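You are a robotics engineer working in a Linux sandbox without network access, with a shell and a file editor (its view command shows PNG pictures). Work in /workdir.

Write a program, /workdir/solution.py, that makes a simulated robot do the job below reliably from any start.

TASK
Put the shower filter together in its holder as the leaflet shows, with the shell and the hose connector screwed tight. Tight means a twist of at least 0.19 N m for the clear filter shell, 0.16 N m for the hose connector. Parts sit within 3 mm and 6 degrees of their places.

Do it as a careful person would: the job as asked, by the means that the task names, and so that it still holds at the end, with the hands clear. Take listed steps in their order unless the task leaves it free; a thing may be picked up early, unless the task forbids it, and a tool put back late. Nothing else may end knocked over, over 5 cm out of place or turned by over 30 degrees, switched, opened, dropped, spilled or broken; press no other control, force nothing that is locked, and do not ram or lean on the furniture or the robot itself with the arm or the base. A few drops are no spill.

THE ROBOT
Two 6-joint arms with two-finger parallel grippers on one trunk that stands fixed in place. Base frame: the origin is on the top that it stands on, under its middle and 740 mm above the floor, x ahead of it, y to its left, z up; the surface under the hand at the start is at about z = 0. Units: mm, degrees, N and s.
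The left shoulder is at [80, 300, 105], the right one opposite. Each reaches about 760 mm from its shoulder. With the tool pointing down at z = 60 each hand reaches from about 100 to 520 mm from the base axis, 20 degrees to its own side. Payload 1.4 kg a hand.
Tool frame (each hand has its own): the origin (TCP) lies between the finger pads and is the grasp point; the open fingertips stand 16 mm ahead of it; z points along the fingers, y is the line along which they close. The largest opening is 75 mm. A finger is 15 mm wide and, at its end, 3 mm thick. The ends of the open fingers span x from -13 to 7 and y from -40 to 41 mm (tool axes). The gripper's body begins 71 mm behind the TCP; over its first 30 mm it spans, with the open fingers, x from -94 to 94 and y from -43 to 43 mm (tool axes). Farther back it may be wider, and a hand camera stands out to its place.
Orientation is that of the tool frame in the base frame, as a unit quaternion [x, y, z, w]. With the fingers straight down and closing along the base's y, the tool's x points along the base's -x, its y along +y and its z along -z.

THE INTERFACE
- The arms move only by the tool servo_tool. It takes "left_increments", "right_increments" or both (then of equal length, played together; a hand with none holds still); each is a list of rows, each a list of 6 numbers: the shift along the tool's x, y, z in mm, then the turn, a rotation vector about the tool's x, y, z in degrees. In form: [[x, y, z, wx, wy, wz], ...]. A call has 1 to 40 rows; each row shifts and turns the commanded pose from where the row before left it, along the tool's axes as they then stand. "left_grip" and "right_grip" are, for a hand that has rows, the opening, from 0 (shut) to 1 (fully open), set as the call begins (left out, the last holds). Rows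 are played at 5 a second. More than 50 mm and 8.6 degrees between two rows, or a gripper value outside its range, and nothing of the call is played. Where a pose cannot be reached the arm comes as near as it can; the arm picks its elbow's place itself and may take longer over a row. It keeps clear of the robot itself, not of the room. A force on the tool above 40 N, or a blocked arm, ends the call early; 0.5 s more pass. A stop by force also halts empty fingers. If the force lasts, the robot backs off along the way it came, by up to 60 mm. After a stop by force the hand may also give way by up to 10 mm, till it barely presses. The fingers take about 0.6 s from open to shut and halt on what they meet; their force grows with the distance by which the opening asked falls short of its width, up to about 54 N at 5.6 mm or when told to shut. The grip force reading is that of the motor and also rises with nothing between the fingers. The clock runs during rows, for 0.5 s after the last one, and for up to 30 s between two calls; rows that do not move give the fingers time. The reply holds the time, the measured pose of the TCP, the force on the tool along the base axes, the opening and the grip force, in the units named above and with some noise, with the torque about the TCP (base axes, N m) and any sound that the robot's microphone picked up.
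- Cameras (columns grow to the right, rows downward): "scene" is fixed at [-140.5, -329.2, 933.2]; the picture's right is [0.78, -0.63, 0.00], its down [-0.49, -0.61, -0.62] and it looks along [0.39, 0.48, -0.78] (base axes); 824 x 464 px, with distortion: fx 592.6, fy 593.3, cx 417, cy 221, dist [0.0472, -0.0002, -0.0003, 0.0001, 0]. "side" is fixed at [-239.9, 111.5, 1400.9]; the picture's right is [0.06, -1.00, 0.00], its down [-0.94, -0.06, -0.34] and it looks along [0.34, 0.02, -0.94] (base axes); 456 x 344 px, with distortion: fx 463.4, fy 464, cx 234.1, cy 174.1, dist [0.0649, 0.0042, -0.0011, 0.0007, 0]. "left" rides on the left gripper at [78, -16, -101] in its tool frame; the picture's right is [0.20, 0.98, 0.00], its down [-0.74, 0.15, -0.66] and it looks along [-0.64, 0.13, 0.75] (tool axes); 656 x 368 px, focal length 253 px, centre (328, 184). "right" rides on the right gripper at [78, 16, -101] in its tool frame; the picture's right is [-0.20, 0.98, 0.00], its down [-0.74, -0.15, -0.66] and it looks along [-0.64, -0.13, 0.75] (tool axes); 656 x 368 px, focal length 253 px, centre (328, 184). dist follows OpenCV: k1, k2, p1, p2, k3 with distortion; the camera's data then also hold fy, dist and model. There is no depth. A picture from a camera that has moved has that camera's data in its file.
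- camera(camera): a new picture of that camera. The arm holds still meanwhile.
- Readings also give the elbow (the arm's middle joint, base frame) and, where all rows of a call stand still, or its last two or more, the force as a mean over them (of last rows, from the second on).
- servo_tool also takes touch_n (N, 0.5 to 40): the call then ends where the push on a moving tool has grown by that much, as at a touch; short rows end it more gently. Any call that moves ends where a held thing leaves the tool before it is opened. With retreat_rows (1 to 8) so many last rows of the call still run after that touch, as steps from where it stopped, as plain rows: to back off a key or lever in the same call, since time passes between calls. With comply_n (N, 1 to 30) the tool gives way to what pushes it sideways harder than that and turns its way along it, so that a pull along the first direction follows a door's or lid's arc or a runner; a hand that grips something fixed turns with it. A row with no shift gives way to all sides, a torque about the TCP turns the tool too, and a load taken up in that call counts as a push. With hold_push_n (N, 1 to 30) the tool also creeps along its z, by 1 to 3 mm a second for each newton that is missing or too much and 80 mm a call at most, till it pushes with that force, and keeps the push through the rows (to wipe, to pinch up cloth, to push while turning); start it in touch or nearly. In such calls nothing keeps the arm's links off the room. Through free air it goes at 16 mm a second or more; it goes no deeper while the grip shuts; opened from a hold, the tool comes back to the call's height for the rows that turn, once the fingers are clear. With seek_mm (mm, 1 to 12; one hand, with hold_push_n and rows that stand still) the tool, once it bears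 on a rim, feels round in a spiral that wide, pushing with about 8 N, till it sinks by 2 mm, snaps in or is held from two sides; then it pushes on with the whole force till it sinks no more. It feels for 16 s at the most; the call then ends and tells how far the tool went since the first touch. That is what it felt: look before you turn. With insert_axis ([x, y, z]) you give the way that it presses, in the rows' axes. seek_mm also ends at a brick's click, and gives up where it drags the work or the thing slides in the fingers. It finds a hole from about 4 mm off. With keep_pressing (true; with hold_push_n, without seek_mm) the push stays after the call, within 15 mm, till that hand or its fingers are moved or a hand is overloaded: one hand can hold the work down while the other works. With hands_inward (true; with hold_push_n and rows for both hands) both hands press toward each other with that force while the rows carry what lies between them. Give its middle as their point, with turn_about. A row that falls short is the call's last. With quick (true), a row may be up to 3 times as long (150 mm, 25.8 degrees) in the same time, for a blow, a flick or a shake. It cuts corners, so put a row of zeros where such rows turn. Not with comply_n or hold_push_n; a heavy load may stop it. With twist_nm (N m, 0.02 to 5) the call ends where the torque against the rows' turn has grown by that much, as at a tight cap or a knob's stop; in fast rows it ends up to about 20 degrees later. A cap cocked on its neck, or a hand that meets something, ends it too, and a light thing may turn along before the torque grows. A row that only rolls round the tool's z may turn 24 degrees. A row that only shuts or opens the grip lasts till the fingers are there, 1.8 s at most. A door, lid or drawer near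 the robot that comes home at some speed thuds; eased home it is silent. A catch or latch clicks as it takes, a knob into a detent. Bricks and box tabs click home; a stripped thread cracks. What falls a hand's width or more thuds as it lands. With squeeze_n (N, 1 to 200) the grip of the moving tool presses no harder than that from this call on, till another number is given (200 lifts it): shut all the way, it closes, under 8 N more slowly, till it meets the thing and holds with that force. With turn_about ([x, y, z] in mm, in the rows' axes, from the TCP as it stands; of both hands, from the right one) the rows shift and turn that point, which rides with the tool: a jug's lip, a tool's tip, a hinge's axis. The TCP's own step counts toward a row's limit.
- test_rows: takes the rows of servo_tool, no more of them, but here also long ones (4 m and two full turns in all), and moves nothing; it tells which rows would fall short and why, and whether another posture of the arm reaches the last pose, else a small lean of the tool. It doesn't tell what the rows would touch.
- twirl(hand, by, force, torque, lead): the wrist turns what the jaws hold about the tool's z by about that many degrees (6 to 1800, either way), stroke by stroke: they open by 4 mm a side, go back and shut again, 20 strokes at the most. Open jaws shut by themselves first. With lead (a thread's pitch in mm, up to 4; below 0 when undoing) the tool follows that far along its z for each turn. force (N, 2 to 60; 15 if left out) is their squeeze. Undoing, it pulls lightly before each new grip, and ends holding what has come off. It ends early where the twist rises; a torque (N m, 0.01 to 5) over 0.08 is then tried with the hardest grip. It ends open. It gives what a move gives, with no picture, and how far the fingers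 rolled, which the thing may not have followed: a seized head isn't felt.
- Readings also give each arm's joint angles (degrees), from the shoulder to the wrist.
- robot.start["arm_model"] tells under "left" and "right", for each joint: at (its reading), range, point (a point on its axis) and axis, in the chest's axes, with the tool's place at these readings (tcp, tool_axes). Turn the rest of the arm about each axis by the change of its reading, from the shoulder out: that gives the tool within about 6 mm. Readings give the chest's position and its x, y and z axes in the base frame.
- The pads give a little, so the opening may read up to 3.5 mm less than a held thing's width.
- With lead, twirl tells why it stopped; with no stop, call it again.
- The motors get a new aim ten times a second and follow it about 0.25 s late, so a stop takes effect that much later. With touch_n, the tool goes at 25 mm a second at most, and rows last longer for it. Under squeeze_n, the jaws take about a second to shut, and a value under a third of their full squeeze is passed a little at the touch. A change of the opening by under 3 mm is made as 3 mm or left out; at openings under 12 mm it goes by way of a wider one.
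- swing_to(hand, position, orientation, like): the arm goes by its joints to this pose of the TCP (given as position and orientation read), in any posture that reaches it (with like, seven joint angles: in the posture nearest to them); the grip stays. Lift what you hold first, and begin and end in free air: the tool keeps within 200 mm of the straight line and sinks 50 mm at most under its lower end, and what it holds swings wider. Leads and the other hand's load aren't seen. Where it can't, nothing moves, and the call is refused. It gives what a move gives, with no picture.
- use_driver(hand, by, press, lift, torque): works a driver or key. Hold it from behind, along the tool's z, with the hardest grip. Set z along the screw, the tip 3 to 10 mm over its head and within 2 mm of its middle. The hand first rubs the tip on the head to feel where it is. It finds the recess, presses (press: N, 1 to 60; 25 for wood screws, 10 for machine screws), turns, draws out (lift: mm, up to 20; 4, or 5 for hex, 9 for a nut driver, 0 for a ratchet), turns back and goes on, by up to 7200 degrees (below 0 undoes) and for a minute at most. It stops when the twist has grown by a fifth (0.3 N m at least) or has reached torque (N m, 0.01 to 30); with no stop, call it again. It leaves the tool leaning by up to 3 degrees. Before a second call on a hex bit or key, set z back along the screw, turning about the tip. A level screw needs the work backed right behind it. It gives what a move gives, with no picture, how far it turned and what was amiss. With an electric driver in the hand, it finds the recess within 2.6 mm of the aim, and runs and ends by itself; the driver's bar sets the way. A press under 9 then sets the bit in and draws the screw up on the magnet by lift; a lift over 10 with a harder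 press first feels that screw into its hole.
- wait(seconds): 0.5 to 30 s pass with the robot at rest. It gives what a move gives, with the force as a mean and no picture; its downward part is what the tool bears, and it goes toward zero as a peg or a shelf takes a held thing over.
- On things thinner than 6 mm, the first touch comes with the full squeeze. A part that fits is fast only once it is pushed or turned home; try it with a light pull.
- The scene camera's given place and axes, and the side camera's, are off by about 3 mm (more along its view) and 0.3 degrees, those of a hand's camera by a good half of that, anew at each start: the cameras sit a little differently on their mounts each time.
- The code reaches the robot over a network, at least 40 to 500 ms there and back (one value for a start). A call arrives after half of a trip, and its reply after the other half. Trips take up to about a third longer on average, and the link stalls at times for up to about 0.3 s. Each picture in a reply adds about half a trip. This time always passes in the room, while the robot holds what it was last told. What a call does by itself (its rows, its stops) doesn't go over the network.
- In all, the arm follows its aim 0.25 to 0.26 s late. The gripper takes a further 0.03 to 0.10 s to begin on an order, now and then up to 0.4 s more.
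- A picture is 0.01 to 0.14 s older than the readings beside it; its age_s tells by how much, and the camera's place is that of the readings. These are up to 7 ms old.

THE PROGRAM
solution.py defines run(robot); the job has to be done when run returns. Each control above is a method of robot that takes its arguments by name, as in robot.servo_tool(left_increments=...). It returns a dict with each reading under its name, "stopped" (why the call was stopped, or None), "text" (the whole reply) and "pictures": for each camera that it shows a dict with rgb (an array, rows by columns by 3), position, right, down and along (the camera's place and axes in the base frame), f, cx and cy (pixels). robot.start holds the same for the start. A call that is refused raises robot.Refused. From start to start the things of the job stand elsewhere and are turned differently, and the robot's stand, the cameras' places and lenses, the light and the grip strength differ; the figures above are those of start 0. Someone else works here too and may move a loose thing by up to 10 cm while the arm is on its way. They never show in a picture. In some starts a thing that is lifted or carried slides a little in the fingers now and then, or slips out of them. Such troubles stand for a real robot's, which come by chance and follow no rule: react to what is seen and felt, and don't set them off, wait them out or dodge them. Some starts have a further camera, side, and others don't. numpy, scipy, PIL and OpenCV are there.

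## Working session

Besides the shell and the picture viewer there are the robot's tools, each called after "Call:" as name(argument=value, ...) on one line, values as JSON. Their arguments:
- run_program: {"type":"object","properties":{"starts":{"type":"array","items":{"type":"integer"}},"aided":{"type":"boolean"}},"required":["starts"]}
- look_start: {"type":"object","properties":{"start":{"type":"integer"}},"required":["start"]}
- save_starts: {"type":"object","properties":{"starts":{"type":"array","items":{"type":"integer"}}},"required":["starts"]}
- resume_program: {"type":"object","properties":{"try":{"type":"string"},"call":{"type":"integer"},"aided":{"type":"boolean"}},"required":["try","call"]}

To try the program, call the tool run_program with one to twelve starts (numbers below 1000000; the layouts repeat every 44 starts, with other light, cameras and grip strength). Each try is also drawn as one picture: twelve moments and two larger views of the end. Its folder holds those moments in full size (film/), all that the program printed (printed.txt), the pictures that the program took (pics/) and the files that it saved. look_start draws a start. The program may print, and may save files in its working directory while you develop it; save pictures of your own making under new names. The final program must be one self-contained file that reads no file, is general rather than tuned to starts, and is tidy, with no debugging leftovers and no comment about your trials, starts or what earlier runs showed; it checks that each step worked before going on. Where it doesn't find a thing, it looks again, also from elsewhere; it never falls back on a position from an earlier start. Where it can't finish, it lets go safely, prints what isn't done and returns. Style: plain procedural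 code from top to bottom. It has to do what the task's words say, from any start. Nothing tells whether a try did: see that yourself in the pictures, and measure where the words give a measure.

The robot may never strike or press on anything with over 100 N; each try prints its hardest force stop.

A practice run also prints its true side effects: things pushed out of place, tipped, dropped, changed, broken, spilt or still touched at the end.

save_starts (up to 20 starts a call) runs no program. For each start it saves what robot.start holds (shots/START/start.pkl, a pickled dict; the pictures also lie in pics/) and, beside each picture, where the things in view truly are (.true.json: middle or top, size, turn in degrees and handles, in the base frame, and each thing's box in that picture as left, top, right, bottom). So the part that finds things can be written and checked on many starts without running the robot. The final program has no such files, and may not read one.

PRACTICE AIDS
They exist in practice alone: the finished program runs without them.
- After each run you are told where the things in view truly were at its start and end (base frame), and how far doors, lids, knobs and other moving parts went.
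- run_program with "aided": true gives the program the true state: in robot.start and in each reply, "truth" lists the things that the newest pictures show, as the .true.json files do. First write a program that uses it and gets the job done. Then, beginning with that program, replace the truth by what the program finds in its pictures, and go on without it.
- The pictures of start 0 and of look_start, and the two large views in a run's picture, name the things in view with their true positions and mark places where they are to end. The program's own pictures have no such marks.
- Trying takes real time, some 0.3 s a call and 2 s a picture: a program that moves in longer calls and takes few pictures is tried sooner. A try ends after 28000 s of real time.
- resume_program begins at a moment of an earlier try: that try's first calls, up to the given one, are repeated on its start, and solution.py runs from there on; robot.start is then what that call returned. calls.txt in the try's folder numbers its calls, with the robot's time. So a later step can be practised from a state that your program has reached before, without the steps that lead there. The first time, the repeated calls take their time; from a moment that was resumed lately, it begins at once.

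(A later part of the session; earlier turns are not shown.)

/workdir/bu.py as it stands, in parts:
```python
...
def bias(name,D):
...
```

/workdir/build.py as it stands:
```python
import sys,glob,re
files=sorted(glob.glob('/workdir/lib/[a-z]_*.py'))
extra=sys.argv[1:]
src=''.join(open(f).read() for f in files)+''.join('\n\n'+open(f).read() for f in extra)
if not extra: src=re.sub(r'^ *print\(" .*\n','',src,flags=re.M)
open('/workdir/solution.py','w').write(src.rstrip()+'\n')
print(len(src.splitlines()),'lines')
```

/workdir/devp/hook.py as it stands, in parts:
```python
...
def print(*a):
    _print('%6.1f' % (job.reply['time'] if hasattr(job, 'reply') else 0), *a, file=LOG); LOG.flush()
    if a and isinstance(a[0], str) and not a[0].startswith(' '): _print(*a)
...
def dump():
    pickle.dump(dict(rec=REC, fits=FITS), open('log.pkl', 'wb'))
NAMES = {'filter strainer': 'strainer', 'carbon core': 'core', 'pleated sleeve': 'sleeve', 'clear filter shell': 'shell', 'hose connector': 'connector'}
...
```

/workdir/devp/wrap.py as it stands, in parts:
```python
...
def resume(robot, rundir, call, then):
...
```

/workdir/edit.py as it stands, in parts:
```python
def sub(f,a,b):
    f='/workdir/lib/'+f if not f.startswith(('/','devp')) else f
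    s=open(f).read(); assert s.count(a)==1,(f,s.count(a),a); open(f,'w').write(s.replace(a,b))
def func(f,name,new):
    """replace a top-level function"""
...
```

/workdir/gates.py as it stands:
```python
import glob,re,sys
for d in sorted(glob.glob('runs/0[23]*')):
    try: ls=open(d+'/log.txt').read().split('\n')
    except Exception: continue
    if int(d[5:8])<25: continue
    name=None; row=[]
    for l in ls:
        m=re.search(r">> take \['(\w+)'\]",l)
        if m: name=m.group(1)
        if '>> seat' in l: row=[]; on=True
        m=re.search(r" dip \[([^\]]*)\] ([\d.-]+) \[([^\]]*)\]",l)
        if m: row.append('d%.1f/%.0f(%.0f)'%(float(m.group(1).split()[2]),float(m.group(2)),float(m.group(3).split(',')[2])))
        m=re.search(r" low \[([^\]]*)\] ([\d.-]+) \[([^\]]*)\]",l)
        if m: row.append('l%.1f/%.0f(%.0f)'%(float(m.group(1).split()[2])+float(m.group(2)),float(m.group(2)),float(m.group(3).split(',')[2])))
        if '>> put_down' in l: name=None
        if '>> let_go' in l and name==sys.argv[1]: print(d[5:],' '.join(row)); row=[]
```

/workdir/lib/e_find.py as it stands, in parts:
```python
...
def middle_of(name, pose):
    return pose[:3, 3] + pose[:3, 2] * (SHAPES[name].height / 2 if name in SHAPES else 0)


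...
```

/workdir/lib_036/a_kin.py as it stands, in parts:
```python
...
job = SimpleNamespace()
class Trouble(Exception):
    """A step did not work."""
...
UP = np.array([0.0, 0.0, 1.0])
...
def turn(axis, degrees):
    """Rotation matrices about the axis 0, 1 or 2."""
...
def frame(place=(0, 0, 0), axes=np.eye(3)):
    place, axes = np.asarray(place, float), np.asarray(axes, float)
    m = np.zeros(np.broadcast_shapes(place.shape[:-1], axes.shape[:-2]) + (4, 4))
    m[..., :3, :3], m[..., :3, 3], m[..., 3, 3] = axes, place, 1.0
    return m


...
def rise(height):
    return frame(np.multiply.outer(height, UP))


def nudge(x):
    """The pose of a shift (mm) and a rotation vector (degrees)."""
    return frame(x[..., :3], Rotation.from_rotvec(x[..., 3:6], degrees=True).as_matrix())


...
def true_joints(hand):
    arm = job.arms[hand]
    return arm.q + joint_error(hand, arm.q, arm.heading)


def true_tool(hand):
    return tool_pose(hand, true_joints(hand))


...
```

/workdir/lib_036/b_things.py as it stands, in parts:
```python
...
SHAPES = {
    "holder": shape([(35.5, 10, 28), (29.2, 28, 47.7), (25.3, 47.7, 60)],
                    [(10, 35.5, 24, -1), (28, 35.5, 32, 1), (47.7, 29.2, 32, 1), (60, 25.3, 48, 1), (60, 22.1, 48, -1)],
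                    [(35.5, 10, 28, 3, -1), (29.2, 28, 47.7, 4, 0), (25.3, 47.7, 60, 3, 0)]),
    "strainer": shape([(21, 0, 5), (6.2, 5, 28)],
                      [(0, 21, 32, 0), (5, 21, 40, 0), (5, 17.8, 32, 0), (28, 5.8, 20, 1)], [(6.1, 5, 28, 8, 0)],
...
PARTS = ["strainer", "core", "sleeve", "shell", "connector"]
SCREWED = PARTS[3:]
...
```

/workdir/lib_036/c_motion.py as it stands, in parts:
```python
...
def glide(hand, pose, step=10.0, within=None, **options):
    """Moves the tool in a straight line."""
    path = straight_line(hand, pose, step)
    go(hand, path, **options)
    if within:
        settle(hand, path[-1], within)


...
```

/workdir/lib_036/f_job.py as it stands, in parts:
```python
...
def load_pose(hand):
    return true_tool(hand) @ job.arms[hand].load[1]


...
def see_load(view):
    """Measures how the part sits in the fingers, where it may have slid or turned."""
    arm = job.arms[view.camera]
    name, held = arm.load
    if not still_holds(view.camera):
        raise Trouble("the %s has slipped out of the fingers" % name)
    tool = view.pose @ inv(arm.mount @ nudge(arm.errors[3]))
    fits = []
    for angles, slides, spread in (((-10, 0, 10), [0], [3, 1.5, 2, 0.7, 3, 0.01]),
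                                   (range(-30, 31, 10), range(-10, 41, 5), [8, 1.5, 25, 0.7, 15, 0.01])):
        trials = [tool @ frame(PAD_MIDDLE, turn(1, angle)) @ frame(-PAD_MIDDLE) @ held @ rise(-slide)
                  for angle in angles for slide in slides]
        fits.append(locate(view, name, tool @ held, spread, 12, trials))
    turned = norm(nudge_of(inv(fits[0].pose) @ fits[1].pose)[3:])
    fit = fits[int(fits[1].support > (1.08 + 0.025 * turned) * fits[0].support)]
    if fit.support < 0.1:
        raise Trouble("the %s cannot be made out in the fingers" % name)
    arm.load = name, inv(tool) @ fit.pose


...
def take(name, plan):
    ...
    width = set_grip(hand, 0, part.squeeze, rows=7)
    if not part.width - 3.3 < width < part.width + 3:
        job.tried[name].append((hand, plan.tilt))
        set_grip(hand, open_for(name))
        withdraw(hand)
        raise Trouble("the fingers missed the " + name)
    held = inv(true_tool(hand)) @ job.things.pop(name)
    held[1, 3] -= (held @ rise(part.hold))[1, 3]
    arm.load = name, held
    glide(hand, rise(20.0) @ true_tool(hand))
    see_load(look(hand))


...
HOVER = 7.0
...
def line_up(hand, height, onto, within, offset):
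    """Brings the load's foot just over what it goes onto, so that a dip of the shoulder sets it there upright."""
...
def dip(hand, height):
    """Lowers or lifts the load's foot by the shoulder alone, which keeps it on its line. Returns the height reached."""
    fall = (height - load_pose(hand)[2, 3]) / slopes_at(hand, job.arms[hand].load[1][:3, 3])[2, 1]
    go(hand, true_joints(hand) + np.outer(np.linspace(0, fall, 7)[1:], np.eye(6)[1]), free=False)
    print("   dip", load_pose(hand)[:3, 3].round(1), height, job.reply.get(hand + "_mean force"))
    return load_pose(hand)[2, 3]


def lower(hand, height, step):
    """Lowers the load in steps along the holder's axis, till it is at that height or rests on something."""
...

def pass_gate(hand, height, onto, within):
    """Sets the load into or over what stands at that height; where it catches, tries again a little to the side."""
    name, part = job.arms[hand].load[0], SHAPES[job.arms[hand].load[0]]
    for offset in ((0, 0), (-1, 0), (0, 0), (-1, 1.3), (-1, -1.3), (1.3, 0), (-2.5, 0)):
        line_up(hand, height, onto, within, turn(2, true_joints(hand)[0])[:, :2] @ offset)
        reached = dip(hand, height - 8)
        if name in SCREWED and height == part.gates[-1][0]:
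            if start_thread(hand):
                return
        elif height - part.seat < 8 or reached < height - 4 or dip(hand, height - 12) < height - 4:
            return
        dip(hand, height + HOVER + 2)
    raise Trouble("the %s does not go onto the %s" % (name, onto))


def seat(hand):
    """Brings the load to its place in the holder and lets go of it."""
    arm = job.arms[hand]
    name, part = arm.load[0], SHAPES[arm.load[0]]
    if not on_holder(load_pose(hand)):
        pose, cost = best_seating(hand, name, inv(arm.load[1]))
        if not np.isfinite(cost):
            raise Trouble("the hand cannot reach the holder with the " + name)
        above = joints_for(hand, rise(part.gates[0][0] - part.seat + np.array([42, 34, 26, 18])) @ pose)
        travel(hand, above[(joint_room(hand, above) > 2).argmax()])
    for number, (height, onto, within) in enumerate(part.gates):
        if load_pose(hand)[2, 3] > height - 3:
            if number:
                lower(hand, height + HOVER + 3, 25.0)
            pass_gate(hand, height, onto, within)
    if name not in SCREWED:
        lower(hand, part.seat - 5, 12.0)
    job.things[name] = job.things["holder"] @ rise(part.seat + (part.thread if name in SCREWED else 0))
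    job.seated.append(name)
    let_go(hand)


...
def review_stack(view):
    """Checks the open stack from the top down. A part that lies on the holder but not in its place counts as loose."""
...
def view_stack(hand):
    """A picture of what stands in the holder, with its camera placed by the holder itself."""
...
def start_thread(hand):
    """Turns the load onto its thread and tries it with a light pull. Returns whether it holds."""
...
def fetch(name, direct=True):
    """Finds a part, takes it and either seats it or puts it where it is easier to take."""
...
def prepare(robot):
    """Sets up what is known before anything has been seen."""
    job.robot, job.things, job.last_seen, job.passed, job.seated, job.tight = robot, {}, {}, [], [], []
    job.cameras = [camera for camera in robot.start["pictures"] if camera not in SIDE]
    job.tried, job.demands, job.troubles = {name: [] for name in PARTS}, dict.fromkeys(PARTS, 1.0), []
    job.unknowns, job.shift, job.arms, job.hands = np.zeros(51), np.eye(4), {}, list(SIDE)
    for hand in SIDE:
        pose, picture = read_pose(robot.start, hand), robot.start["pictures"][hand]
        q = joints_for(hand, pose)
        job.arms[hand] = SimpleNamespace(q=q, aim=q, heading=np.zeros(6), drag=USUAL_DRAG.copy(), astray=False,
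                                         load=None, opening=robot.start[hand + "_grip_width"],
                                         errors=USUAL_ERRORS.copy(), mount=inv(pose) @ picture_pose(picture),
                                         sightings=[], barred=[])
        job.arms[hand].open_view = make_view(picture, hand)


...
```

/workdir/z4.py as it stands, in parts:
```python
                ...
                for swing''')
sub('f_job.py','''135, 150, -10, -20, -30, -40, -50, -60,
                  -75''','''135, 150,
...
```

```bash
cd /workdir && for n in sleeve strainer shell connector; do echo == $n; python3 gates.py $n | awk '{n=gsub(/ d/," d"); print n, $0}' | sort -n > /tmp/g_$n.txt; wc -l < /tmp/g_$n.txt; tail -9 /tmp/g_$n.txt | cut -c1-300; done; echo; echo first dips; for n in sleeve shell; do awk '{print $3}' /tmp/g_$n.txt | sed 's/d//; s/\/.*(/ /; s/)//' | sort -n | tail -12 | tr '\n' ';'; echo; done; echo last; for n in sleeve strainer; do awk '{print $NF}' /tmp/g_$n.txt | sed 's/l//; s/\/.*(/ /; s/)//' | sort -n | (sed -n '1,4p'; ) | tr '\n' ';';  awk '{print $NF}' /tmp/g_$n.txt | sed 's/l//; s/\/.*(/ /; s/)//' | sort -n | tail -12 | tr '\n' ';'; echo; done
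```

```text
== sleeve
69
2 037_start500019 d124.1/122(-1) l106.3/106(1) l87.3/88(1) l69.2/70(1) d55.0/52(1) l54.3/50(3)
2 037_start500020 d122.0/122(-1) l103.7/105(1) l85.9/87(1) l70.5/70(1) d54.4/52(1) l54.2/50(3)
2 037_start500021 d122.8/122(-0) l105.3/105(1) l87.5/88(1) l70.0/70(1) d52.9/52(0) l52.2/50(3)
2 037_start500022 d121.1/122(-1) l102.7/104(1) l85.5/87(1) l68.8/70(1) d54.5/52(2) l54.2/50(3)
2 037_start500023 d121.6/122(-1) l106.0/104(1) l88.1/87(1) l70.8/70(1) d55.6/52(4) l56.2/50(5)
3 037_start500016 d126.4/122(2) d119.7/118(-1) l94.6/95(1) l69.4/70(0) d53.9/52(-0) l51.7/50(2)
5 030_start1404 d127.5/122(3) d126.7/118(4) d140.6/139(0) d122.9/122(-0) l106.8/105(1) l87.8/88(1) l71.0/70(1) d53.0/52(0) l52.1/50(1)
5 035_start3123 d129.4/122(2) d129.0/118(3) d139.9/139(0) d123.0/122(-2) l104.5/105(1) l88.3/88(1) l68.0/70(1) d55.2/52(0) l54.5/50(2)
8 026_start19 d127.3/122(0) d126.8/118(2) d134.4/139(-0) d127.1/122(1) d126.5/118(2) d137.4/139(-0) d122.2/122(-2) l101.0/105(1) l83.8/87(1) l66.4/70(1) d52.4/52(-1) l52.7/50(2)
== strainer
69
1 037_start500018 d54.9/52(-0) l49.3/45(3)
1 037_start500019 d53.0/52(-0) l49.6/45(4)
1 037_start500020 d52.9/52(0) l49.5/45(2)
1 037_start500021 d53.3/52(-0) l49.3/45(3)
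1 037_start500022 d52.3/52(-0) l50.0/45(4)
1 037_start500023 d54.9/52(-0) l49.7/45(4)
2 026_start21 d56.8/52(1) d53.5/48(4) l52.8/45(5)
2 029_start8 d57.6/52(0) d52.0/48(-0) l49.1/45(6)
2 034_start2012 d56.2/52(0) d51.8/48(0) l49.5/45(3)
== shell
66
3 037_start500014 d118.4/122(-2) l90.0/94(1) l64.7/70(0) d59.2/52(1) d58.4/68(-5)
3 037_start500015 d125.3/122(-0) l107.2/107(1) l89.0/88(1) l69.4/70(0) d58.8/52(2) d58.4/68(-4)
3 037_start500016 d123.7/122(-2) l106.8/106(0) l89.3/88(0) l71.0/70(0) d58.1/52(5) d58.3/68(-8)
3 037_start500018 d121.9/122(-1) l104.3/105(0) l86.0/87(1) l69.6/70(-0) d58.4/52(2) d60.6/70(-3)
3 037_start500019 d118.8/122(-2) l91.1/94(1) l65.9/70(0) d58.4/52(2) d58.9/69(-4)
3 037_start500020 d121.9/122(-1) l102.9/105(1) l85.8/87(1) l68.0/70(0) d58.8/52(3) d59.1/69(-5)
3 037_start500021 d123.3/122(-1) l106.4/106(0) l88.7/88(1) l71.2/70(0) d57.8/52(3) d57.6/68(-8)
3 037_start500022 d124.5/122(-0) l104.9/106(1) l87.7/88(-0) l68.6/70(0) d58.6/52(2) d58.3/68(-4)
3 037_start500023 d120.6/122(-2) l103.4/104(0) l86.9/87(0) l69.9/70(0) d58.8/52(6) d59.9/69(-7)
== connector
63
2 037_start500015 d148.2/143(2) d149.7/159(-2)
2 037_start500016 d147.7/143(3) d148.3/158(-9)
2 037_start500018 d147.0/143(2) d148.6/158(-4)
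2 037_start500019 d147.0/143(2) d148.4/158(-4)
2 037_start500020 d147.3/143(2) d147.5/158(-5)
2 037_start500021 d147.1/143(3) d146.6/157(-8)
2 037_start500022 d146.5/143(2) d147.1/157(-5)
2 037_start500023 d146.5/143(3) d147.6/157(-7)
5 035_start2315 d150.6/143(2) d161.8/162(0) d160.5/160(-2) d148.8/143(1) d146.5/156(-3)

first dips
124.6 -0;124.8 -0;124.8 -0;124.8 0;124.8 0;124.9 0;125.5 0;125.6 0;126.4 2;127.3 0;127.5 3;129.4 2;
123.8 -0;123.9 -0;124.0 -1;124.5 -0;124.5 -0;124.5 -1;124.7 -1;124.7 -1;124.9 -1;125.1 -0;125.3 -0;125.4 -0;
last
51.4 1;51.4 2;51.4 2;51.7 2;57.2 10;57.3 5;57.4 4;57.4 4;57.5 5;57.7 3;57.7 4;57.7 7;58.1 6;58.3 5;58.5 5;58.8 8;
48.0 2;48.3 6;48.4 3;48.5 3;50.1 2;50.1 3;50.1 3;50.1 4;50.2 3;50.2 3;50.2 3;50.4 4;50.5 4;50.6 2;50.6 3;52.8 5;
```

```bash
cd /workdir && cat > bias.py <<'E'
from env import *
rows={n:[] for n in PARTS}
HOLD={}
for d in sorted(glob.glob('runs/0[23]*')):
    if int(d[5:8])<26 or not os.path.exists(d+'/log.pkl'): continue
    try: L=pickle.load(open(d+'/log.pkl','rb'))
    except Exception: continue
    hs=[t['centre'] for k,kw,o in L['rec'][-150:] for t in o.get('truth',[]) if 'shell' in t['name'] and abs(t['centre'][2]-101)<2]
    hs=hs or [t['centre'] for k,kw,o in L['rec'][-150:] for t in o.get('truth',[]) if 'strainer' in t['name'] and abs(t['centre'][2]-64)<2]
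    if not hs: continue
    H=np.median(hs,0); H=np.array([round((H[0]-2.2)/50)*50+2.2,round((H[1]+10.2)/50)*50-10.2,0])
    by={}
    for F in L['fits']: by.setdefault(F['pic'],[]).append(F)
    for k,Fs in by.items():
        h=[F for F in Fs if F['caller']=='sight_holder']; l=[F for F in Fs if F['caller']=='see_load']
        if not h or not l or h[0]['support']<.27: continue
        F=l[0]; n=F['name']
        t=[t for t in L['rec'][k-1][2].get('truth',[]) if NAMES.get(t['name'])==n]
        if not t: continue
        hp=F['others']['holder']
        if not 0<F['pose'][2,3]-SHAPES[n].gates[0][0]<14 and not 0<F['pose'][2,3]-SHAPES[n].gates[-1][0]<14: continue
        e=(middle_of(n,F['pose'])-hp[:3,3])-(np.array(t[0]['centre'])-H)
        cam=F['vpose'][:3,3]-F['pose'][:3,3]; u=cam*[1,1,0]/norm(cam[:2]); w=np.cross(UP,u)
        rows[n].append((int(d[5:8])*1e6+int(d.split('start')[1]),e@u,e@w,e[2],np.degrees(F['pose'][:3,2]@u),t[0]['tilt'],np.degrees(np.arccos(F['pose'][2,2])),norm(cam[:2]),cam[2],F['camera']=='left'))
pickle.dump(rows,open('/tmp/bias.pkl','wb'))
for n,r in rows.items():
    r=np.array(r); 
    if not len(r): continue
    per=np.array([r[r[:,0]==k].mean(0) for k in np.unique(r[:,0])])
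    print(n,len(per),'mean',per[:,1:].mean(0),'sd',per[:,1:].std(0))
    if n=='core':
        for p in per: print('  %d'%p[0],p[1:])
E
python3 bias.py
```

```text
strainer 68 mean [  0.05   0.14  -0.79   1.28   2.03   1.42  93.86 115.48   0.44] sd [ 0.44  0.37  0.41  0.61  0.86  0.55 10.67 11.38  0.5 ]
core 67 mean [ -0.28  -0.03  -0.68   1.36   3.42   1.47 110.55 131.04   0.78] sd [ 1.39  0.45  1.57  0.64 16.99  0.64  4.15  6.09  0.41]
  26000018 [  0.49   0.33  -0.2    0.2    2.     0.22 104.41 136.66   1.  ]
  26000019 [ -2.58  -0.39  -3.16   0.25   0.11   0.52 109.98 134.79   1.  ]
  26000022 [ -1.64  -0.09  -3.01   0.82   1.     1.23 107.95 130.95   1.  ]
  26000023 [  2.15   0.29   0.51   2.18   2.     2.19 104.03 135.54   1.  ]
  26000037 [  0.2   -0.42  -0.56   1.3    1.     1.31 108.33 134.09   1.  ]
  27000020 [  0.36   0.42   0.93   0.15   1.     0.17 109.63 127.17   0.  ]
  27000021 [  0.56  -0.29  -0.67   2.03   1.     2.06 107.52 133.37   1.  ]
  27000024 [ -1.49  -0.08  -2.01   1.7    1.     1.71 110.06 132.35   1.  ]
  27000025 [  0.95   0.25   2.43   1.76   3.     1.79 112.8  124.93   1.  ]
  27000026 [  2.17  -0.5    0.78   0.59   3.67   0.99 103.19 139.89   1.  ]
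  27000059 [ -1.53   0.62  -2.44   2.46   1.     2.46 116.84 118.7    0.  ]
  28000027 [ -1.16  -0.14  -1.28   1.42   1.     1.48 109.39 132.32   1.  ]
  28000028 [ -1.19   0.41  -1.45   1.55   1.     1.58 112.11 131.27   1.  ]
  28000029 [  0.85   0.5    2.51   1.22   3.     1.31 115.7  125.83   1.  ]
  28000030 [ -0.95  -0.61  -1.31   1.78   1.     1.8  111.9  131.97   1.  ]
  28000031 [ -0.01  -0.25  -0.73   0.51   1.     0.53 109.49 136.47   1.  ]
  28000032 [  2.17   0.23  -0.29   2.41   2.     2.46 104.93 133.43   0.  ]
  28000033 [ -0.84  -1.09  -1.35   1.42   0.5    1.56 108.24 132.26   1.  ]
  28000034 [ -0.09  -0.42  -1.1    2.     0.     2.05 106.4  132.74   1.  ]
  28000035 [ -0.83  -0.03  -2.12   1.82   0.88   1.83 109.5  133.89   0.  ]
  29000000 [  0.87  -0.34  -0.49   0.84   2.     0.84 104.72 137.46   1.  ]
  29000002 [ -0.33   0.35  -0.73   0.99   1.     0.99 107.62 134.71   0.  ]
  29000008 [  0.08   0.07  -0.68   1.68   0.75   1.77 109.87 131.42   1.  ]
  29000039 [  0.93  -0.3   -0.32   1.29   2.     1.29 106.17 133.18   1.  ]
  29000040 [ -1.01   0.05  -1.2    1.59   0.5    1.64 112.17 133.6    1.  ]
  29000041 [ -2.42  -0.08  -2.93   1.02   1.     1.37 108.77 135.17   1.  ]
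  29000043 [ -1.59  -0.79  -1.73   1.07   0.     1.09 110.35 151.87   1.  ]
  30000003 [  1.36  -1.31   1.39   1.11   1.     1.14 115.5  120.52   1.  ]
  30000008 [  0.35   0.72  -0.6    1.56   0.5    1.63 107.58 132.84   1.  ]
  30000043 [ -1.52   0.22  -1.39   1.49   1.     1.56 110.36 134.15   1.  ]
  30001101 [  0.28   0.27   1.18   0.36   1.67   0.43 108.85 128.79   0.  ]
  30001202 [  1.11   0.56   1.32   0.27   1.     0.61 120.13 121.62   0.  ]
  30001303 [ -1.25  -0.35  -1.79   1.12   0.75   1.2  109.24 133.07   1.  ]
  30001404 [  1.17   0.23   2.65   1.47   2.5    1.75 111.46 127.71   1.  ]
  30001505 [ -2.13   0.1   -2.18   1.79   1.     1.83 111.1  130.96   1.  ]
  30001606 [ -0.59  -0.47   0.88   0.06   2.     0.62 118.13 117.72   1.  ]
  30001707 [ -1.29   0.1   -2.18   1.17   0.8    1.19 114.16 128.43   0.4 ]
  30001808 [ -0.26  -0.88   0.94   1.92   3.5    1.94 112.1  123.76   1.  ]
  30001909 [  1.71   0.67   0.35   2.29   2.33   2.32 113.63 126.97   1.  ]
  34000008 [  0.67   0.3    2.76   0.93   2.67   0.98 113.97 138.2    1.  ]
  34001606 [  1.15  -0.41  -0.35   1.06   2.5    1.48 110.12 127.57   1.  ]
  34002012 [  1.5   -0.3   -0.6    1.62   1.     1.62 106.04 136.57   1.  ]
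  34002113 [  0.03  -0.34  -1.61   0.98   1.     0.99 105.21 133.07   0.  ]
  34002214 [ -0.81   0.84  -0.44   1.44   1.75   2.28 118.21 118.19   0.  ]
  34002315 [ -0.76  -0.04  -1.52   1.58   1.     1.59 106.77 133.46   1.  ]
  34002416 [ -0.9   -0.59  -1.61   1.75   1.     1.86 115.03 133.35   1.  ]
  34002517 [  0.7   -0.16  -0.51   2.86   0.33   2.91 107.12 129.53   1.  ]
  35002214 [ -0.32   0.43  -1.15   0.85   0.     0.94 116.49 121.4    0.  ]
  35002315 [  0.01  -0.05  -0.81   1.28   1.     1.35 106.93 133.61   1.  ]
  35002618 [  0.23  -0.39   0.95   0.73   1.5    0.74 124.2  114.9    1.  ]
  35002719 [ -0.34  -0.17  -1.21   1.59   0.5    1.6  103.34 130.32   1.  ]
  35002820 [  0.12   0.51   1.62   1.2    3.     1.2  116.03 126.57   1.  ]
  35002921 [ -2.47   0.39  -2.93   1.08   1.     1.19 114.07 126.84   1.  ]
  35003022 [ -1.01   0.19  -1.31   1.39   0.     1.4  107.79 130.84   1.  ]
  35003123 [  0.63  -0.07   2.07   0.85   1.67   0.86 109.19 126.61   1.  ]
  37500012 [ -1.7   -0.4   -2.1    0.78   1.     1.3  110.53 135.22   1.  ]
  37500013 [  0.41   0.16  -0.97   1.75   0.     1.75 108.1  131.84   1.  ]
  37500014 [ -2.4    0.83  -3.02   1.31   1.5    1.38 113.73 145.8    0.  ]
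  37500015 [  1.17  -0.22  -0.35   1.86   1.     1.86 107.39 135.51   1.  ]
  37500016 [  1.82  -0.09   1.96   2.85   2.     2.86 112.74 128.9    1.  ]
  37500017 [ -3.71   0.52  -4.17   1.21 141.26   1.24 113.06 131.74   0.  ]
  37500018 [  2.54   0.18   1.43   2.66   2.     3.65 109.54 133.63   0.  ]
  37500019 [ -1.11   0.11  -1.47   1.08   1.     1.24 112.31 124.07   1.  ]
  37500020 [ -0.14  -0.16  -0.89   0.65   1.5    0.68 107.41 135.52   1.  ]
  37500021 [ -1.5    0.1   -2.08   1.94   1.     1.96 110.05 132.8    1.  ]
  37500022 [ -3.71  -0.96  -2.29   0.53   1.33   1.05 111.86 131.32   1.  ]
  37500023 [ -2.25  -0.01  -2.65   2.31   3.     2.32 115.34 129.88   0.  ]
sleeve 66 mean [  0.48  -0.01   0.18   1.12  12.45   1.39 113.57 121.4    0.58] sd [ 2.02  0.54  1.83  0.53 42.25  0.49  5.88  7.52  0.49]
shell 66 mean [ -0.3   -0.15  -0.94   0.83   1.03   1.07 118.59 128.97   0.71] sd [0.33 0.59 0.37 0.34 0.37 0.3  3.54 5.54 0.45]
connector 63 mean [  1.1    0.21  -0.08   1.1    2.04   1.37 116.44  87.42   0.44] sd [1.1  0.8  0.63 0.68 1.31 0.79 5.17 7.61 0.5 ]
```

```bash
cd /workdir && ./lg.sh 037_start500017 1590 1830 | grep -v "detect\|see_part" | cut -c1-330 | tail -50; grep -n "REPLY" runs/037_start500017/log.txt | tail -5 | cut -c1-700; sed -n 66,150p lib/c_motion.py
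```

```text
1595.4   >> inspect ['core', 'right'] call 731
1605.6  plan shell left 55 False 49 lying
1605.6   >> take ['shell'] call 734
1612.3    settle 1.4
1615.5    settle 1.4
1619.7    settle 3.0
1636.4   >> put_down ['left'] call 752
1653.1    dip [200.4  98.6   3.4] -6.999999999999993 [-1.89, 2.8, 5.7]
1653.1   >> let_go ['left'] call 757
1656.8   >> inspect ['core', 'left'] call 759
1664.8  plan core left -40 False 123 lying
1664.8   >> take ['core'] call 761
1664.8   REPLY 762 None ["left hand out of reach, approached as far as the arm can: row 23 (row 23: the arm would meet the robot's body; short by 11.0 mm and 0.0 degrees)", "left joints allo
1671.1 Trouble: the left arm does not get any farther
1671.1   >> recover [] call 762
1685.6   >> review_stack [] call 767
1685.6    review strainer 0.44 1.0 -1.1097614789368322
1685.6   >> inspect ['core', 'left'] call 767
1700.7  plan core left -50 False 158 lying
1700.7   >> take ['core'] call 772
1706.7   REPLY 774 None ["left hand out of reach, approached as far as the arm can: row 1 (row 1: the arm would meet the robot's body; short by 18.0 mm and 3.0 degrees)", "left joints allow 
1707.5 Trouble: the left arm does not get any farther
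1707.5   >> recover [] call 774
1723.2   >> review_stack [] call 780
1723.2    review strainer 0.45 1.0 -1.3485717600009721
1723.2   >> inspect ['core', 'left'] call 780
1738.6  plan core left -50 False 132 lying
1738.6   >> take ['core'] call 785
1748.5   REPLY 787 None ["left hand out of reach, approached as far as the arm can: row 3 (row 3: the arm would meet the robot's body; short by 10.0 mm and 1.0 degrees)", "left joints allow 
1749.6 Trouble: the left arm does not get any farther
1749.6   >> recover [] call 787
1764.1   >> review_stack [] call 792
1764.1    review strainer 0.47 1.0 -1.1488671587973158
1764.1   >> inspect ['core', 'left'] call 792
1779.7  plan core left -40 False 156 lying
1779.7   >> take ['core'] call 797
1787.4    settle 3.2
1797.2   REPLY 806 None ["left hand out of reach, approached as far as the arm can: row 1 (row 1: the arm would meet the robot's body; short by 9.0 mm and 2.0 degrees)", "left joints allow a
1798.3 Trouble: the left arm does not get any farther
1798.3   >> recover [] call 806
1814.0   >> review_stack [] call 812
1814.0    review strainer 0.49 1.0 -1.052900048618035
1818.6 Not done: the core is not in place; the sleeve is not in place; the shell is not in place; the connector is not in place
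1818.6   errors {'left': array([ 1.6,  0.2, -0. ,  2.5,  1.5, -0.6]), 'right': array([ 0.6, -0.5,  0.5, -2.4,  1.5, -1.2])} [ 307.65 -153.42    0.  ] [ 3.95 13.5   0.  ]
1293:1581.4   REPLY 725 None ["right joints allow a turn about the tool's z of: [130.0, -120.0]", 'heard: thud']
1371:1664.8   REPLY 762 None ["left hand out of reach, approached as far as the arm can: row 23 (row 23: the arm would meet the robot's body; short by 11.0 mm and 0.0 degrees)", "left joints allow a turn about the tool's z of: [90.0, -150.0]"]
1404:1706.7   REPLY 774 None ["left hand out of reach, approached as far as the arm can: row 1 (row 1: the arm would meet the robot's body; short by 18.0 mm and 3.0 degrees)", "left joints allow a turn about the tool's z of: [0.0, -150.0]"]
1437:1748.5   REPLY 787 None ["left hand out of reach, approached as far as the arm can: row 3 (row 3: the arm would meet the robot's body; short by 10.0 mm and 1.0 degrees)", "left joints allow a turn about the tool's z of: [80.0, -150.0]"]
1474:1797.2   REPLY 806 None ["left hand out of reach, approached as far as the arm can: row 1 (row 1: the arm would meet the robot's body; short by 9.0 mm and 2.0 degrees)", "left joints allow a turn about the tool's z of: [90.0, -150.0]"]


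def follow(hand, path, free=True, rest=3, **options):
    """Leads the arm through true joint angles. In free air it also learns the joints' friction."""
    arm = job.arms[hand]
    if free and arm.astray:
        stay(hand)
    at, heading, aims = arm.q, arm.heading, []
    for q in path:
        step = q - at - joint_error(hand, q, heading)
        if aims and np.abs(step).max() < 0.04:
            aims.append(aims[-1])
            continue
        moving = np.abs(step) > 0.04
        heading = np.where(moving, np.sign(step), heading)
        at = np.where(moving, q - joint_error(hand, q, heading), at)
        aims.append(at + np.where(moving, np.where(heading > 0, *arm.drag), arm.drag.mean(0)))
    aims = np.clip(aims + aims[-1:] * rest, LOW + 0.8, HIGH - 0.8)
    stopped = command(hand, aims, **options)
    if free and not stopped:
        for way, sign in enumerate((1, -1)):
            lead = np.clip(arm.aim - arm.q, USUAL_DRAG[way] - 1.5, USUAL_DRAG[way] + 1.5)
            arm.drag[way] += 0.6 * (moving & (heading == sign)) * (lead - arm.drag[way])
    return stopped


def go(hand, path, **options):
    """Follows a path that has to be free."""
    stopped = follow(hand, path, **options)
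    if stopped:
        raise Trouble(stopped)


def slopes_at(hand, point):
    """How a point that rides with the tool moves for each degree of each joint."""
    q = true_joints(hand)
    places = apply(tool_pose(hand, q + 0.01 * np.eye(7, 6)), point[None])[:, 0]
    return (places[:6] - places[6]).T / 0.01


def aside(hand, point, place):
    """The way from a point that rides with the tool to a place, and its slopes: z counts along the shoulder's sweep."""
    slopes, shear = slopes_at(hand, point), np.eye(3)
    shear[:2, 2] = -slopes[:2, 1] / slopes[2, 1]
    return shear @ (place - apply(true_tool(hand), point[None])[0]), shear @ slopes


def trim(hand, point, place, within, deep=1.5):
    """Brings a point that rides with the tool to a place: sideways by the wrist, up and down by the shoulder.

    A joint that is to move only a little takes a run-up, for from rest it would stick or jump.
    """
    limit = norm(aside(hand, point, place)[0][:2]) + 5
    for _ in range(8):
        error, slopes = aside(hand, point, place)
        if norm(error[:2]) < within and abs(error[2]) < deep or norm(error[:2]) > limit:
            break
        step = np.zeros(6)
        step[3:5] = np.linalg.lstsq(np.vstack([slopes[:2, 3:5], 0.2 * np.eye(2)]), np.r_[error[:2], 0, 0],
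                                    rcond=None)[0]
        step = np.where(np.abs(step) * norm(slopes[:2], axis=0) < 0.5 * within, 0, step.clip(-2.5, 2.5))
        left = error[2] - slopes[2] @ step
        step[1] = np.clip(left / slopes[2, 1], -2.5, 2.5) if abs(left) > 0.9 * deep else 0
        run_up = np.where(np.abs(step) < 0.6, -0.7 * np.sign(step), 0)
        run_up[1] = min(step[1], 0) - 0.6 if step[1] and step[1] < 0.6 else 0
        go(hand, true_joints(hand) + ([run_up] * 3 + [step] if run_up.any() else [step]))


def lifted(hand, q, height):
    """The posture from which the shoulder alone lowers the tool by that height."""
    return q - np.eye(6)[1] * np.degrees(height / norm(tool_pose(hand, q)[:2, 3] - foot(hand)[:2]))


def back_off(hand):
    """Lifts a hand off whatever holds it up, and keeps later plans away from there."""
    job.arms[hand].barred.append(true_joints(hand))
    go(hand, [lifted(hand, true_joints(hand), 25.0)], free=False)
    raise Trouble("something holds the %s hand up" % hand)


def settle(hand, goal, within):
    """Corrects the arm till its pads are that many mm from where the goal puts them."""
    if np.abs(goal - true_joints(hand)).max() > 0.5:
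        go(hand, [goal])
    place = apply(tool_pose(hand, goal), PAD_MIDDLE[None])[0]
```

```bash
cd /workdir && python3 - <<'E'
from edit import *
sub('f_job.py','''    tool = view.pose @ inv(arm.mount @ nudge(arm.errors[3]))
    fits = []''','''    tool = view.pose @ inv(arm.mount @ nudge(arm.errors[3])) @ frame(-arm.felt)
    fits = []''')
sub('f_job.py','''    arm.load = name, held
    glide(hand, rise(20.0)''','''    arm.load, arm.felt = (name, held), np.zeros(3)
    glide(hand, rise(20.0)''')
sub('f_job.py','''sightings=[], barred=[])''','''sightings=[], barred=[], felt=np.zeros(3))''')
func('f_job.py','pass_gate','''def feel_distance(hand, height):
    """Corrects the load's distance from the camera, which pictures tell poorly, as its foot rests at a known height."""
    arm = job.arms[hand]
    name, held = arm.load
    ray = arm.mount[:3, 3] - held[:3, 3]
    ray /= norm(ray)
    steepness = true_tool(hand)[2, :3] @ ray
    shift = ray * np.clip(height - 0.4 - load_pose(hand)[2, 3], -4, 6) * steepness / (steepness ** 2 + 0.03)
    print("   felt", (true_tool(hand)[:3, :3] @ shift).round(1))
    arm.load, arm.felt = (name, frame(shift) @ held), arm.felt + shift


def pass_gate(hand, height, onto, within):
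    """Sets the load into or over what stands at that height; where it catches, corrects its aim and tries again."""
    name, part = job.arms[hand].load[0], SHAPES[job.arms[hand].load[0]]
    passed = height - min(7, 0.45 * (height - part.seat))
    for offset in ((0, 0), (0, 0), (-1, 0), (1.3, 0), (-1, 1.3), (-1, -1.3), (0, 0), (-2.5, 0)):
        line_up(hand, height, onto, within, turn(2, true_joints(hand)[0])[:, :2] @ offset)
        reached = dip(hand, height - 8)
        if name in SCREWED and height == part.gates[-1][0]:
            if start_thread(hand):
                return
        elif height - part.seat < 8 or reached < passed or dip(hand, height - 12) < passed:
            return
        elif name in ("core", "sleeve"):
            feel_distance(hand, height)
        dip(hand, height + HOVER + 2)
    raise Trouble("the %s does not go onto the %s" % (name, onto))
''')
sub('f_job.py','''        lower(hand, part.seat - 5, 12.0)
''','''        lower(hand, part.seat - 5, 12.0)
        if load_pose(hand)[2, 3] > max(part.gates[0][0] - 11, part.seat + 7):
            raise Trouble("the %s does not go down" % name)
''')
E
sed -n '/^def feel_distance/,/^def coloured/p' lib/f_job.py; grep -n "assemble\|_assemble" devp/*.py | head; ls runs/037_start500017/state | head -20 | tr '\n' ' '; ls devp
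```

```text
def feel_distance(hand, height):
    """Corrects the load's distance from the camera, which pictures tell poorly, as its foot rests at a known height."""
    arm = job.arms[hand]
    name, held = arm.load
    ray = arm.mount[:3, 3] - held[:3, 3]
    ray /= norm(ray)
    steepness = true_tool(hand)[2, :3] @ ray
    shift = ray * np.clip(height - 0.4 - load_pose(hand)[2, 3], -4, 6) * steepness / (steepness ** 2 + 0.03)
    print("   felt", (true_tool(hand)[:3, :3] @ shift).round(1))
    arm.load, arm.felt = (name, frame(shift) @ held), arm.felt + shift


def pass_gate(hand, height, onto, within):
    """Sets the load into or over what stands at that height; where it catches, corrects its aim and tries again."""
    name, part = job.arms[hand].load[0], SHAPES[job.arms[hand].load[0]]
    passed = height - min(7, 0.45 * (height - part.seat))
    for offset in ((0, 0), (0, 0), (-1, 0), (1.3, 0), (-1, 1.3), (-1, -1.3), (0, 0), (-2.5, 0)):
        line_up(hand, height, onto, within, turn(2, true_joints(hand)[0])[:, :2] @ offset)
        reached = dip(hand, height - 8)
        if name in SCREWED and height == part.gates[-1][0]:
            if start_thread(hand):
                return
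        elif height - part.seat < 8 or reached < passed or dip(hand, height - 12) < passed:
            return
        elif name in ("core", "sleeve"):
            feel_distance(hand, height)
        dip(hand, height + HOVER + 2)
    raise Trouble("the %s does not go onto the %s" % (name, onto))


def seat(hand):
    """Brings the load to its place in the holder and lets go of it."""
    arm = job.arms[hand]
    name, part = arm.load[0], SHAPES[arm.load[0]]
    if not on_holder(load_pose(hand)):
        pose, cost = best_seating(hand, name, inv(arm.load[1]))
        if not np.isfinite(cost):
            raise Trouble("the hand cannot reach the holder with the " + name)
        above = joints_for(hand, rise(part.gates[0][0] - part.seat + np.array([42, 34, 26, 18])) @ pose)
        travel(hand, above[(joint_room(hand, above) > 2).argmax()])
    for number, (height, onto, within) in enumerate(part.gates):
        if load_pose(hand)[2, 3] > height - 3:
            if number:
                lower(hand, height + HOVER + 3, 25.0)
            pass_gate(hand, height, onto, within)
    if name not in SCREWED:
        lower(hand, part.seat - 5, 12.0)
        if load_pose(hand)[2, 3] > max(part.gates[0][0] - 11, part.seat + 7):
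            raise Trouble("the %s does not go down" % name)
    job.things[name] = job.things["holder"] @ rise(part.seat + (part.thread if name in SCREWED else 0))
    job.seated.append(name)
    let_go(hand)


def coloured(view, name, pose):
devp/wrap.py:29:_assemble = assemble
devp/x2.py:10:    assemble()
106.pkl 129.pkl 151.pkl 168.pkl 188.pkl 210.pkl 230.pkl 256.pkl 280.pkl 304.pkl 327.pkl 340.pkl 363.pkl 38.pkl 387.pkl 403.pkl 420.pkl 446.pkl 468.pkl 487.pkl drop.py
exp4.py
exp5.py
exp6.py
exp7.py
exp8.py
exp9.py
hook.py
noside.py
wrap.py
x1.py
x2.py
x3.py
```

```bash
cd /workdir && python3 - <<'E'
from edit import *
sub('f_job.py','''    passed = height - min(7, 0.45 * (height - part.seat))
''','')
sub('f_job.py','''        reached = dip(hand, height - 8)
''','''        dip(hand, height - 8)
''')
sub('f_job.py','''        elif height - part.seat < 8 or reached < passed or dip(hand, height - 12) < passed:
''','''        elif height - part.seat < 8 or sink_below(hand, height - min(7, 0.45 * (height - part.seat))):
''')
sub('f_job.py','''def feel_distance(hand, height):
''','''def sink_below(hand, height):
    """Dips the load on till its foot is below that height or sinks no more. Returns whether it got there."""
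    now, before = load_pose(hand)[2, 3], np.inf
    while height <= now < before - 1.5:
        now, before = dip(hand, height - 5), now
    return now < height


def feel_distance(hand, height):
''')
E
cat devp/x2.py; cat > devp/x4.py <<'E'
def run(robot):
    def then():
        for a in job.arms.values(): a.felt = np.zeros(3)
        seat('right'); review_stack(view_stack('right')); print('seated', job.seated)
        fetch('sleeve'); print('seated', job.seated)
    resume(robot, '037_start500017', 84, then)
E
python3 build.py devp/hook.py devp/wrap.py devp/x4.py; sed -n 82,86p runs/037_start500017/calls.txt
```

```text
_stay = stay
def stay(hand):
    a = job.arms[hand]; q = a.q.copy(); t = job.reply['time']
    _stay(hand)
    print('  STAY', hand, a.astray, (a.q - q).round(2), 'dt', job.reply['time'] - t, a.drag.round(2).tolist())
def exp():
    for a in job.arms.values(): a.astray = False
    screw('shell')
    for h, a in job.arms.items(): print(h, a.drag.round(2).tolist())
    assemble()
    for h, a in job.arms.items(): print(h, a.drag.round(2).tolist())
    print(job.seated, job.tight)
def run(robot): resume(robot, '023_start16', 224, exp)
2055 lines
82 219.0 s servo_tool
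83 220.8 s servo_tool
84 220.8 s camera
85 226.7 s servo_tool
86 226.7 s camera
```

Call:
resume_program(try="037_start500017", call=84, aided=true)

```text
start 500017: the program ran to its end; ended at 409 s after 104 calls; force stops 0; side effects: none; picture: runs/038_start500017/film.png
truly, at the start (base frame, mm): filter strainer middle [224.0, -382.0, 14.0], turned 20.0 degrees; carbon core middle [209.0, 67.0, 38.0], turned -58.0 degrees; pleated sleeve middle [361.0, -359.0, 38.0], turned 137.0 degrees; clear filter shell middle [152.0, -99.0, 29.0], turned -158.0 degrees; hose connector middle [418.0, -282.0, 18.0], turned -124.0 degrees; leaflet middle [605.0, -121.0, 133.0], turned -100.0 degrees
truly, at the end (base frame, mm): filter strainer middle [303.0, -159.0, 64.0], turned 72.0 degrees; carbon core middle [303.0, -160.0, 93.0], turned -93.0 degrees; pleated sleeve middle [303.0, -160.0, 93.0], turned 177.0 degrees; clear filter shell middle [152.0, -99.0, 29.0], turned -158.0 degrees; hose connector middle [418.0, -282.0, 18.0], turned -124.0 degrees; leaflet middle [605.0, -121.0, 133.0], turned -100.0 degrees
seated ['strainer', 'core']
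seated ['strainer', 'core', 'sleeve']
```

```bash
cd /workdir && grep -v "  fit \|guess" runs/038_start500017/log.txt | cut -c1-200
```

```text
 220.8   STATE 84 ('right',)
 220.8   >> seat ['right'] call 0
 226.5    off [ 2.47  4.31 35.5 ] tilt [-0.7 -0.5]
 241.2    trimmed [ 0.08 -0.3   2.21]
 241.2    off [-0.8  -0.89  2.3 ] tilt [-1.6 -0.9]
 257.3    trimmed [0.68 1.15 2.02]
 257.3    off [0.72 1.01 2.02] tilt [-1.7 -1.3]
 263.6    trimmed [ 0.11 -0.2   1.68]
 263.6    off [-0.01 -0.11  1.64] tilt [-1.5 -0.9]
 266.4    dip [ 308.1 -155.2   73.3] 70.0 [-1.22, -0.46, 4.25]
 268.8    dip [ 308.5 -154.9   73.2] 66.0 [-2.53, -0.91, 7.27]
 268.8    felt [-2.9 -1.3  4.2]
 271.2    dip [ 305.9 -154.6   85.6] 87.0 [0.88, 0.28, -0.67]
 271.2    off [-3.59 -2.05  0.66] tilt [-0.1 -0. ]
 286.8    trimmed [ 0.43 -0.14 -1.31]
 286.8    off [ 0.31 -0.16 -1.27] tilt [-1.  -0.9]
 289.5    dip [ 309.  -154.5   68.4] 70.0 [-0.87, -0.07, -0.22]
 291.3    low [ 0.8 -0.5 -0.2] 59.2 [1.85, 0.94, 0.93]
 293.1    low [ 0.6 -0.6  4.6] 50.0 [0.23, -0.98, 6.95]
 293.1   >> let_go ['right'] call 39
 301.5   >> review_stack [] call 43
 301.5    review core 0.49 0.92 -4.127329881285739
 301.5 seated ['strainer', 'core']
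 301.5   STATE 127 ('sleeve',)
 301.5   >> inspect ['sleeve', 'right'] call 43
 305.6    see_part connector 0.8 0.28
 305.6   detect sleeve pic 45 ['right'] 0.68 (array([ 371., -350.,   38.]), array([0., 0., 1.])) [([361.0, -359.0, 38.0], 0)]
 305.6  plan sleeve right 20 True 3 upright
 305.6   >> take ['sleeve'] call 45
 308.2    settle 2.7
 310.1    see_part sleeve 0.71 0.34
 313.1    settle 3.5
 317.5    see_part sleeve 0.62 0.28
 317.5    settle 2.2
 327.4   STATE 143 ('right',)
 327.4   >> seat ['right'] call 59
 333.1    off [ 6.86  7.36 30.83] tilt [ 0.8 -0. ]
 341.6    trimmed [-0.15 -0.24  1.09]
 341.6    off [-1.06 -1.9   1.41] tilt [-1.8 -1.3]
 355.9    trimmed [0.29 0.29 2.23]
 355.9    off [-0.22  1.47  2.34] tilt [-2.1 -2. ]
 372.0    trimmed [ 1.63  0.85 -0.43]
 372.0    off [ 2.06 -0.49 -0.56] tilt [-1.9 -1.2]
 378.3    trimmed [ 0.06 -0.27 -0.34]
 378.3    off [-0.08 -0.04 -0.35] tilt [-1.5 -1.3]
 381.1    dip [ 310.9 -152.9  123.1] 122.0 [-0.71, -0.6, -0.65]
 383.5    dip [ 311.5 -153.3  119.5] 118.0 [-1.09, -0.6, -0.73]
 386.0    low [ 0.7 -0.3  0.7] 94.7 [1.93, 0.5, 0.99]
 388.6    low [ 1.4 -0.7  2. ] 70.0 [1.69, 0.92, 0.97]
 388.6    off [-0.08 -1.58  5.14] tilt [-0.3  0. ]
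 393.0    trimmed [-0.16 -0.25  0.67]
 393.0    off [-0.06 -0.34  0.61] tilt [0.5 0.3]
 396.7    trimmed [-0.8  -0.38  0.54]
 396.7    off [-0.74 -0.43  0.63] tilt [-1.1 -0.5]
 399.5    dip [ 308.5 -153.8   56.7] 52.0 [-1.5, -1.05, 3.35]
 401.1    low [0.6 0.9 6.1] 50.0 [0.71, -0.28, 4.76]
 401.1   >> let_go ['right'] call 100
 409.3   >> review_stack [] call 104
 409.3    review sleeve 0.3 0.81 -1.2730071049929705
 409.3 seated ['strainer', 'core', 'sleeve']
```

```bash
cd /workdir && python3 - <<'E'
import glob,re,numpy as np
np.set_printoptions(precision=2,suppress=True,linewidth=200)
R={};S={}
for d in sorted(glob.glob('runs/0[23]*')):
    if int(d[5:8])<26: continue
    try: t=open(d+'/log.txt').read()
    except Exception: continue
    for m in re.finditer(r"review (\w+) ([\d.]+) ([\d.]+) ([-\d.e]+)",t): R.setdefault(m[1],[]).append((float(m[2]),float(m[3]),float(m[4]),d[5:]))
    for m in re.finditer(r"screwed (\w+) (\w+) ([\d.]+) ([-\d.e]+)",t): S.setdefault(m[1],[]).append((float(m[3]),m[2]=='True',float(m[4]),d[5:]))
for n,r in R.items():
    g=[x for x in r if x[0]>0.15]
    print(n,len(r),len(g)); print('  lowest support',sorted(g)[:6]); print('  lowest colour',sorted(g,key=lambda x:x[1])[:5]); print('  highest z',[(x[0],round(x[2],1),x[3]) for x in sorted(g,key=lambda x:-x[2])[:8]]); print('  absent',sorted([x for x in r if x[0]<=.15])[-4:])
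for n,r in S.items():
    print(n,len(r)); print('  lowest support',sorted(r)[:6]); print('  highest z',sorted(r,key=lambda x:-x[2])[:8]);print('  lowest z',sorted(r,key=lambda x:x[2])[:4]); print([x for x in r if not x[1]])
E
```

```text
strainer 88 86
  lowest support [(0.39, 0.93, -1.4411285753877152, '027_start21'), (0.39, 1.0, -1.37951797944136, '034_start2315'), (0.41, 1.0, -3.662407211694905, '034_start2214'), (0.41, 1.0, -2.823745032181641, '034_start2012'), (0.41, 1.0, -1.193052631948376, '026_start21'), (0.42, 1.0, -2.748344280686574, '035_start2921')]
  lowest colour [(0.39, 0.93, -1.4411285753877152, '027_start21'), (0.5, 1.0, -3.182469666717431, '026_start18'), (0.53, 1.0, -1.9039444480421395, '026_start19'), (0.41, 1.0, -1.193052631948376, '026_start21'), (0.57, 1.0, -2.511823598866293, '026_start22')]
  highest z [(0.46, -0.3, '037_start500017'), (0.46, -0.4, '037_start500017'), (0.46, -0.4, '037_start500017'), (0.47, -0.4, '037_start500017'), (0.51, -0.5, '026_start37'), (0.55, -0.6, '037_start500012'), (0.48, -0.6, '037_start500017'), (0.57, -0.6, '034_start2517')]
  absent [(0.04, 0.3, -0.33815205131836734, '035_start2618'), (0.15, 0.3, 6.906621746201239, '037_start500020')]
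core 92 77
  lowest support [(0.39, 0.93, -4.19243318115727, '037_start500022'), (0.47, 0.91, -1.1622451851821083, '026_start21'), (0.49, 0.91, -4.0612018204747145, '029_start41'), (0.49, 0.92, -4.127329881285739, '038_start500017'), (0.5, 0.93, -3.9550007193873995, '035_start3022'), (0.51, 0.94, -3.708513282444315, '030_start1505')]
  lowest colour [(0.54, 0.9, -1.8449224659687715, '037_start500021'), (0.47, 0.91, -1.1622451851821083, '026_start21'), (0.6, 0.91, -3.9965269442947005, '027_start59'), (0.49, 0.91, -4.0612018204747145, '029_start41'), (0.52, 0.92, -2.2531356950279715, '030_start1303')]
  highest z [(0.57, -0.4, '030_start1404'), (0.63, -0.4, '037_start500016'), (0.63, -0.8, '027_start25'), (0.6, -0.9, '035_start3123'), (0.67, -1.0, '027_start20'), (0.64, -1.0, '030_start1202'), (0.63, -1.1, '030_start1101'), (0.47, -1.2, '026_start21')]
  absent [(0.11, 0.96, 4.445851660903401, '026_start21'), (0.13, 0.95, 5.139018533666068, '026_start21'), (0.13, 0.96, 4.613255287339513, '026_start21'), (0.14, 0.96, 2.9645886760316102, '026_start21')]
sleeve 80 71
  lowest support [(0.16, 0.76, 3.6645988162493524, '026_start21'), (0.3, 0.81, -1.2730071049929705, '038_start500017'), (0.33, 0.82, 0.23867246686722154, '028_start28'), (0.34, 0.77, -2.941955482908199, '030_start1202'), (0.34, 0.81, -3.3096637731493743, '029_start41'), (0.36, 0.76, -2.9238274015363928, '034_start2315')]
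  lowest colour [(0.39, 0.71, -3.9853451933914386, '034_start2012'), (0.51, 0.75, -3.945086854449613, '027_start21'), (0.16, 0.76, 3.6645988162493524, '026_start21'), (0.43, 0.76, -3.225842060257719, '034_start2214'), (0.36, 0.76, -2.9238274015363928, '034_start2315')]
  highest z [(0.16, 3.7, '026_start21'), (0.36, 0.8, '037_start500021'), (0.33, 0.2, '028_start28'), (0.38, -0.8, '026_start37'), (0.37, -0.8, '027_start59'), (0.36, -1.1, '030_start1707'), (0.46, -1.1, '026_start18'), (0.44, -1.2, '028_start30')]
  absent [(0.08, 0.22, -2.475162455778296, '037_start500019'), (0.08, 0.23, -1.6403024853396602, '030_start1606'), (0.13, 0.76, 3.6809149704874997, '026_start21'), (0.15, 0.76, 3.558893160520448, '026_start21')]
shell 63
  lowest support [(0.36, True, -1.5, '030_start1303'), (0.37, True, -2.0, '028_start33'), (0.38, False, 7.9, '029_start8'), (0.38, True, -1.5, '037_start500014'), (0.38, True, -0.9, '030_start1808'), (0.39, True, -2.3, '028_start28')]
  highest z [(0.38, False, 7.9, '029_start8'), (0.42, False, 1.0, '034_start2214'), (0.4, True, -0.6, '027_start24'), (0.41, True, -0.6, '035_start3022'), (0.46, True, -0.6, '037_start500023'), (0.43, True, -0.8, '027_start59'), (0.45, True, -0.9, '028_start35'), (0.39, True, -0.9, '030_start1707')]
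  lowest z [(0.53, True, -3.1, '030_start43'), (0.46, True, -3.0, '029_start2'), (0.52, True, -3.0, '035_start3123'), (0.5, True, -3.0, '037_start500018')]
[(0.38, False, 7.9, '029_start8'), (0.42, False, 1.0, '034_start2214')]
connector 59
  lowest support [(0.34, True, 1.3, '037_start500015'), (0.36, True, 1.2, '035_start3123'), (0.37, True, 1.1, '030_start43'), (0.38, True, 1.4, '037_start500018'), (0.38, True, 1.7, '035_start2820'), (0.39, True, 0.9, '027_start59')]
  highest z [(0.39, True, 2.4, '030_start1101'), (0.51, False, 2.4, '030_start1303'), (0.41, True, 2.4, '037_start500016'), (0.42, True, 2.2, '037_start500021'), (0.42, True, 1.9, '027_start20'), (0.41, True, 1.9, '034_start2113'), (0.45, True, 1.8, '028_start29'), (0.43, True, 1.8, '029_start2')]
  lowest z [(0.42, True, -0.7, '027_start26'), (0.48, True, 0.0, '030_start1707'), (0.48, True, 0.0, '034_start8'), (0.49, True, 0.1, '029_start41')]
[(0.51, False, 2.4, '030_start1303')]
```

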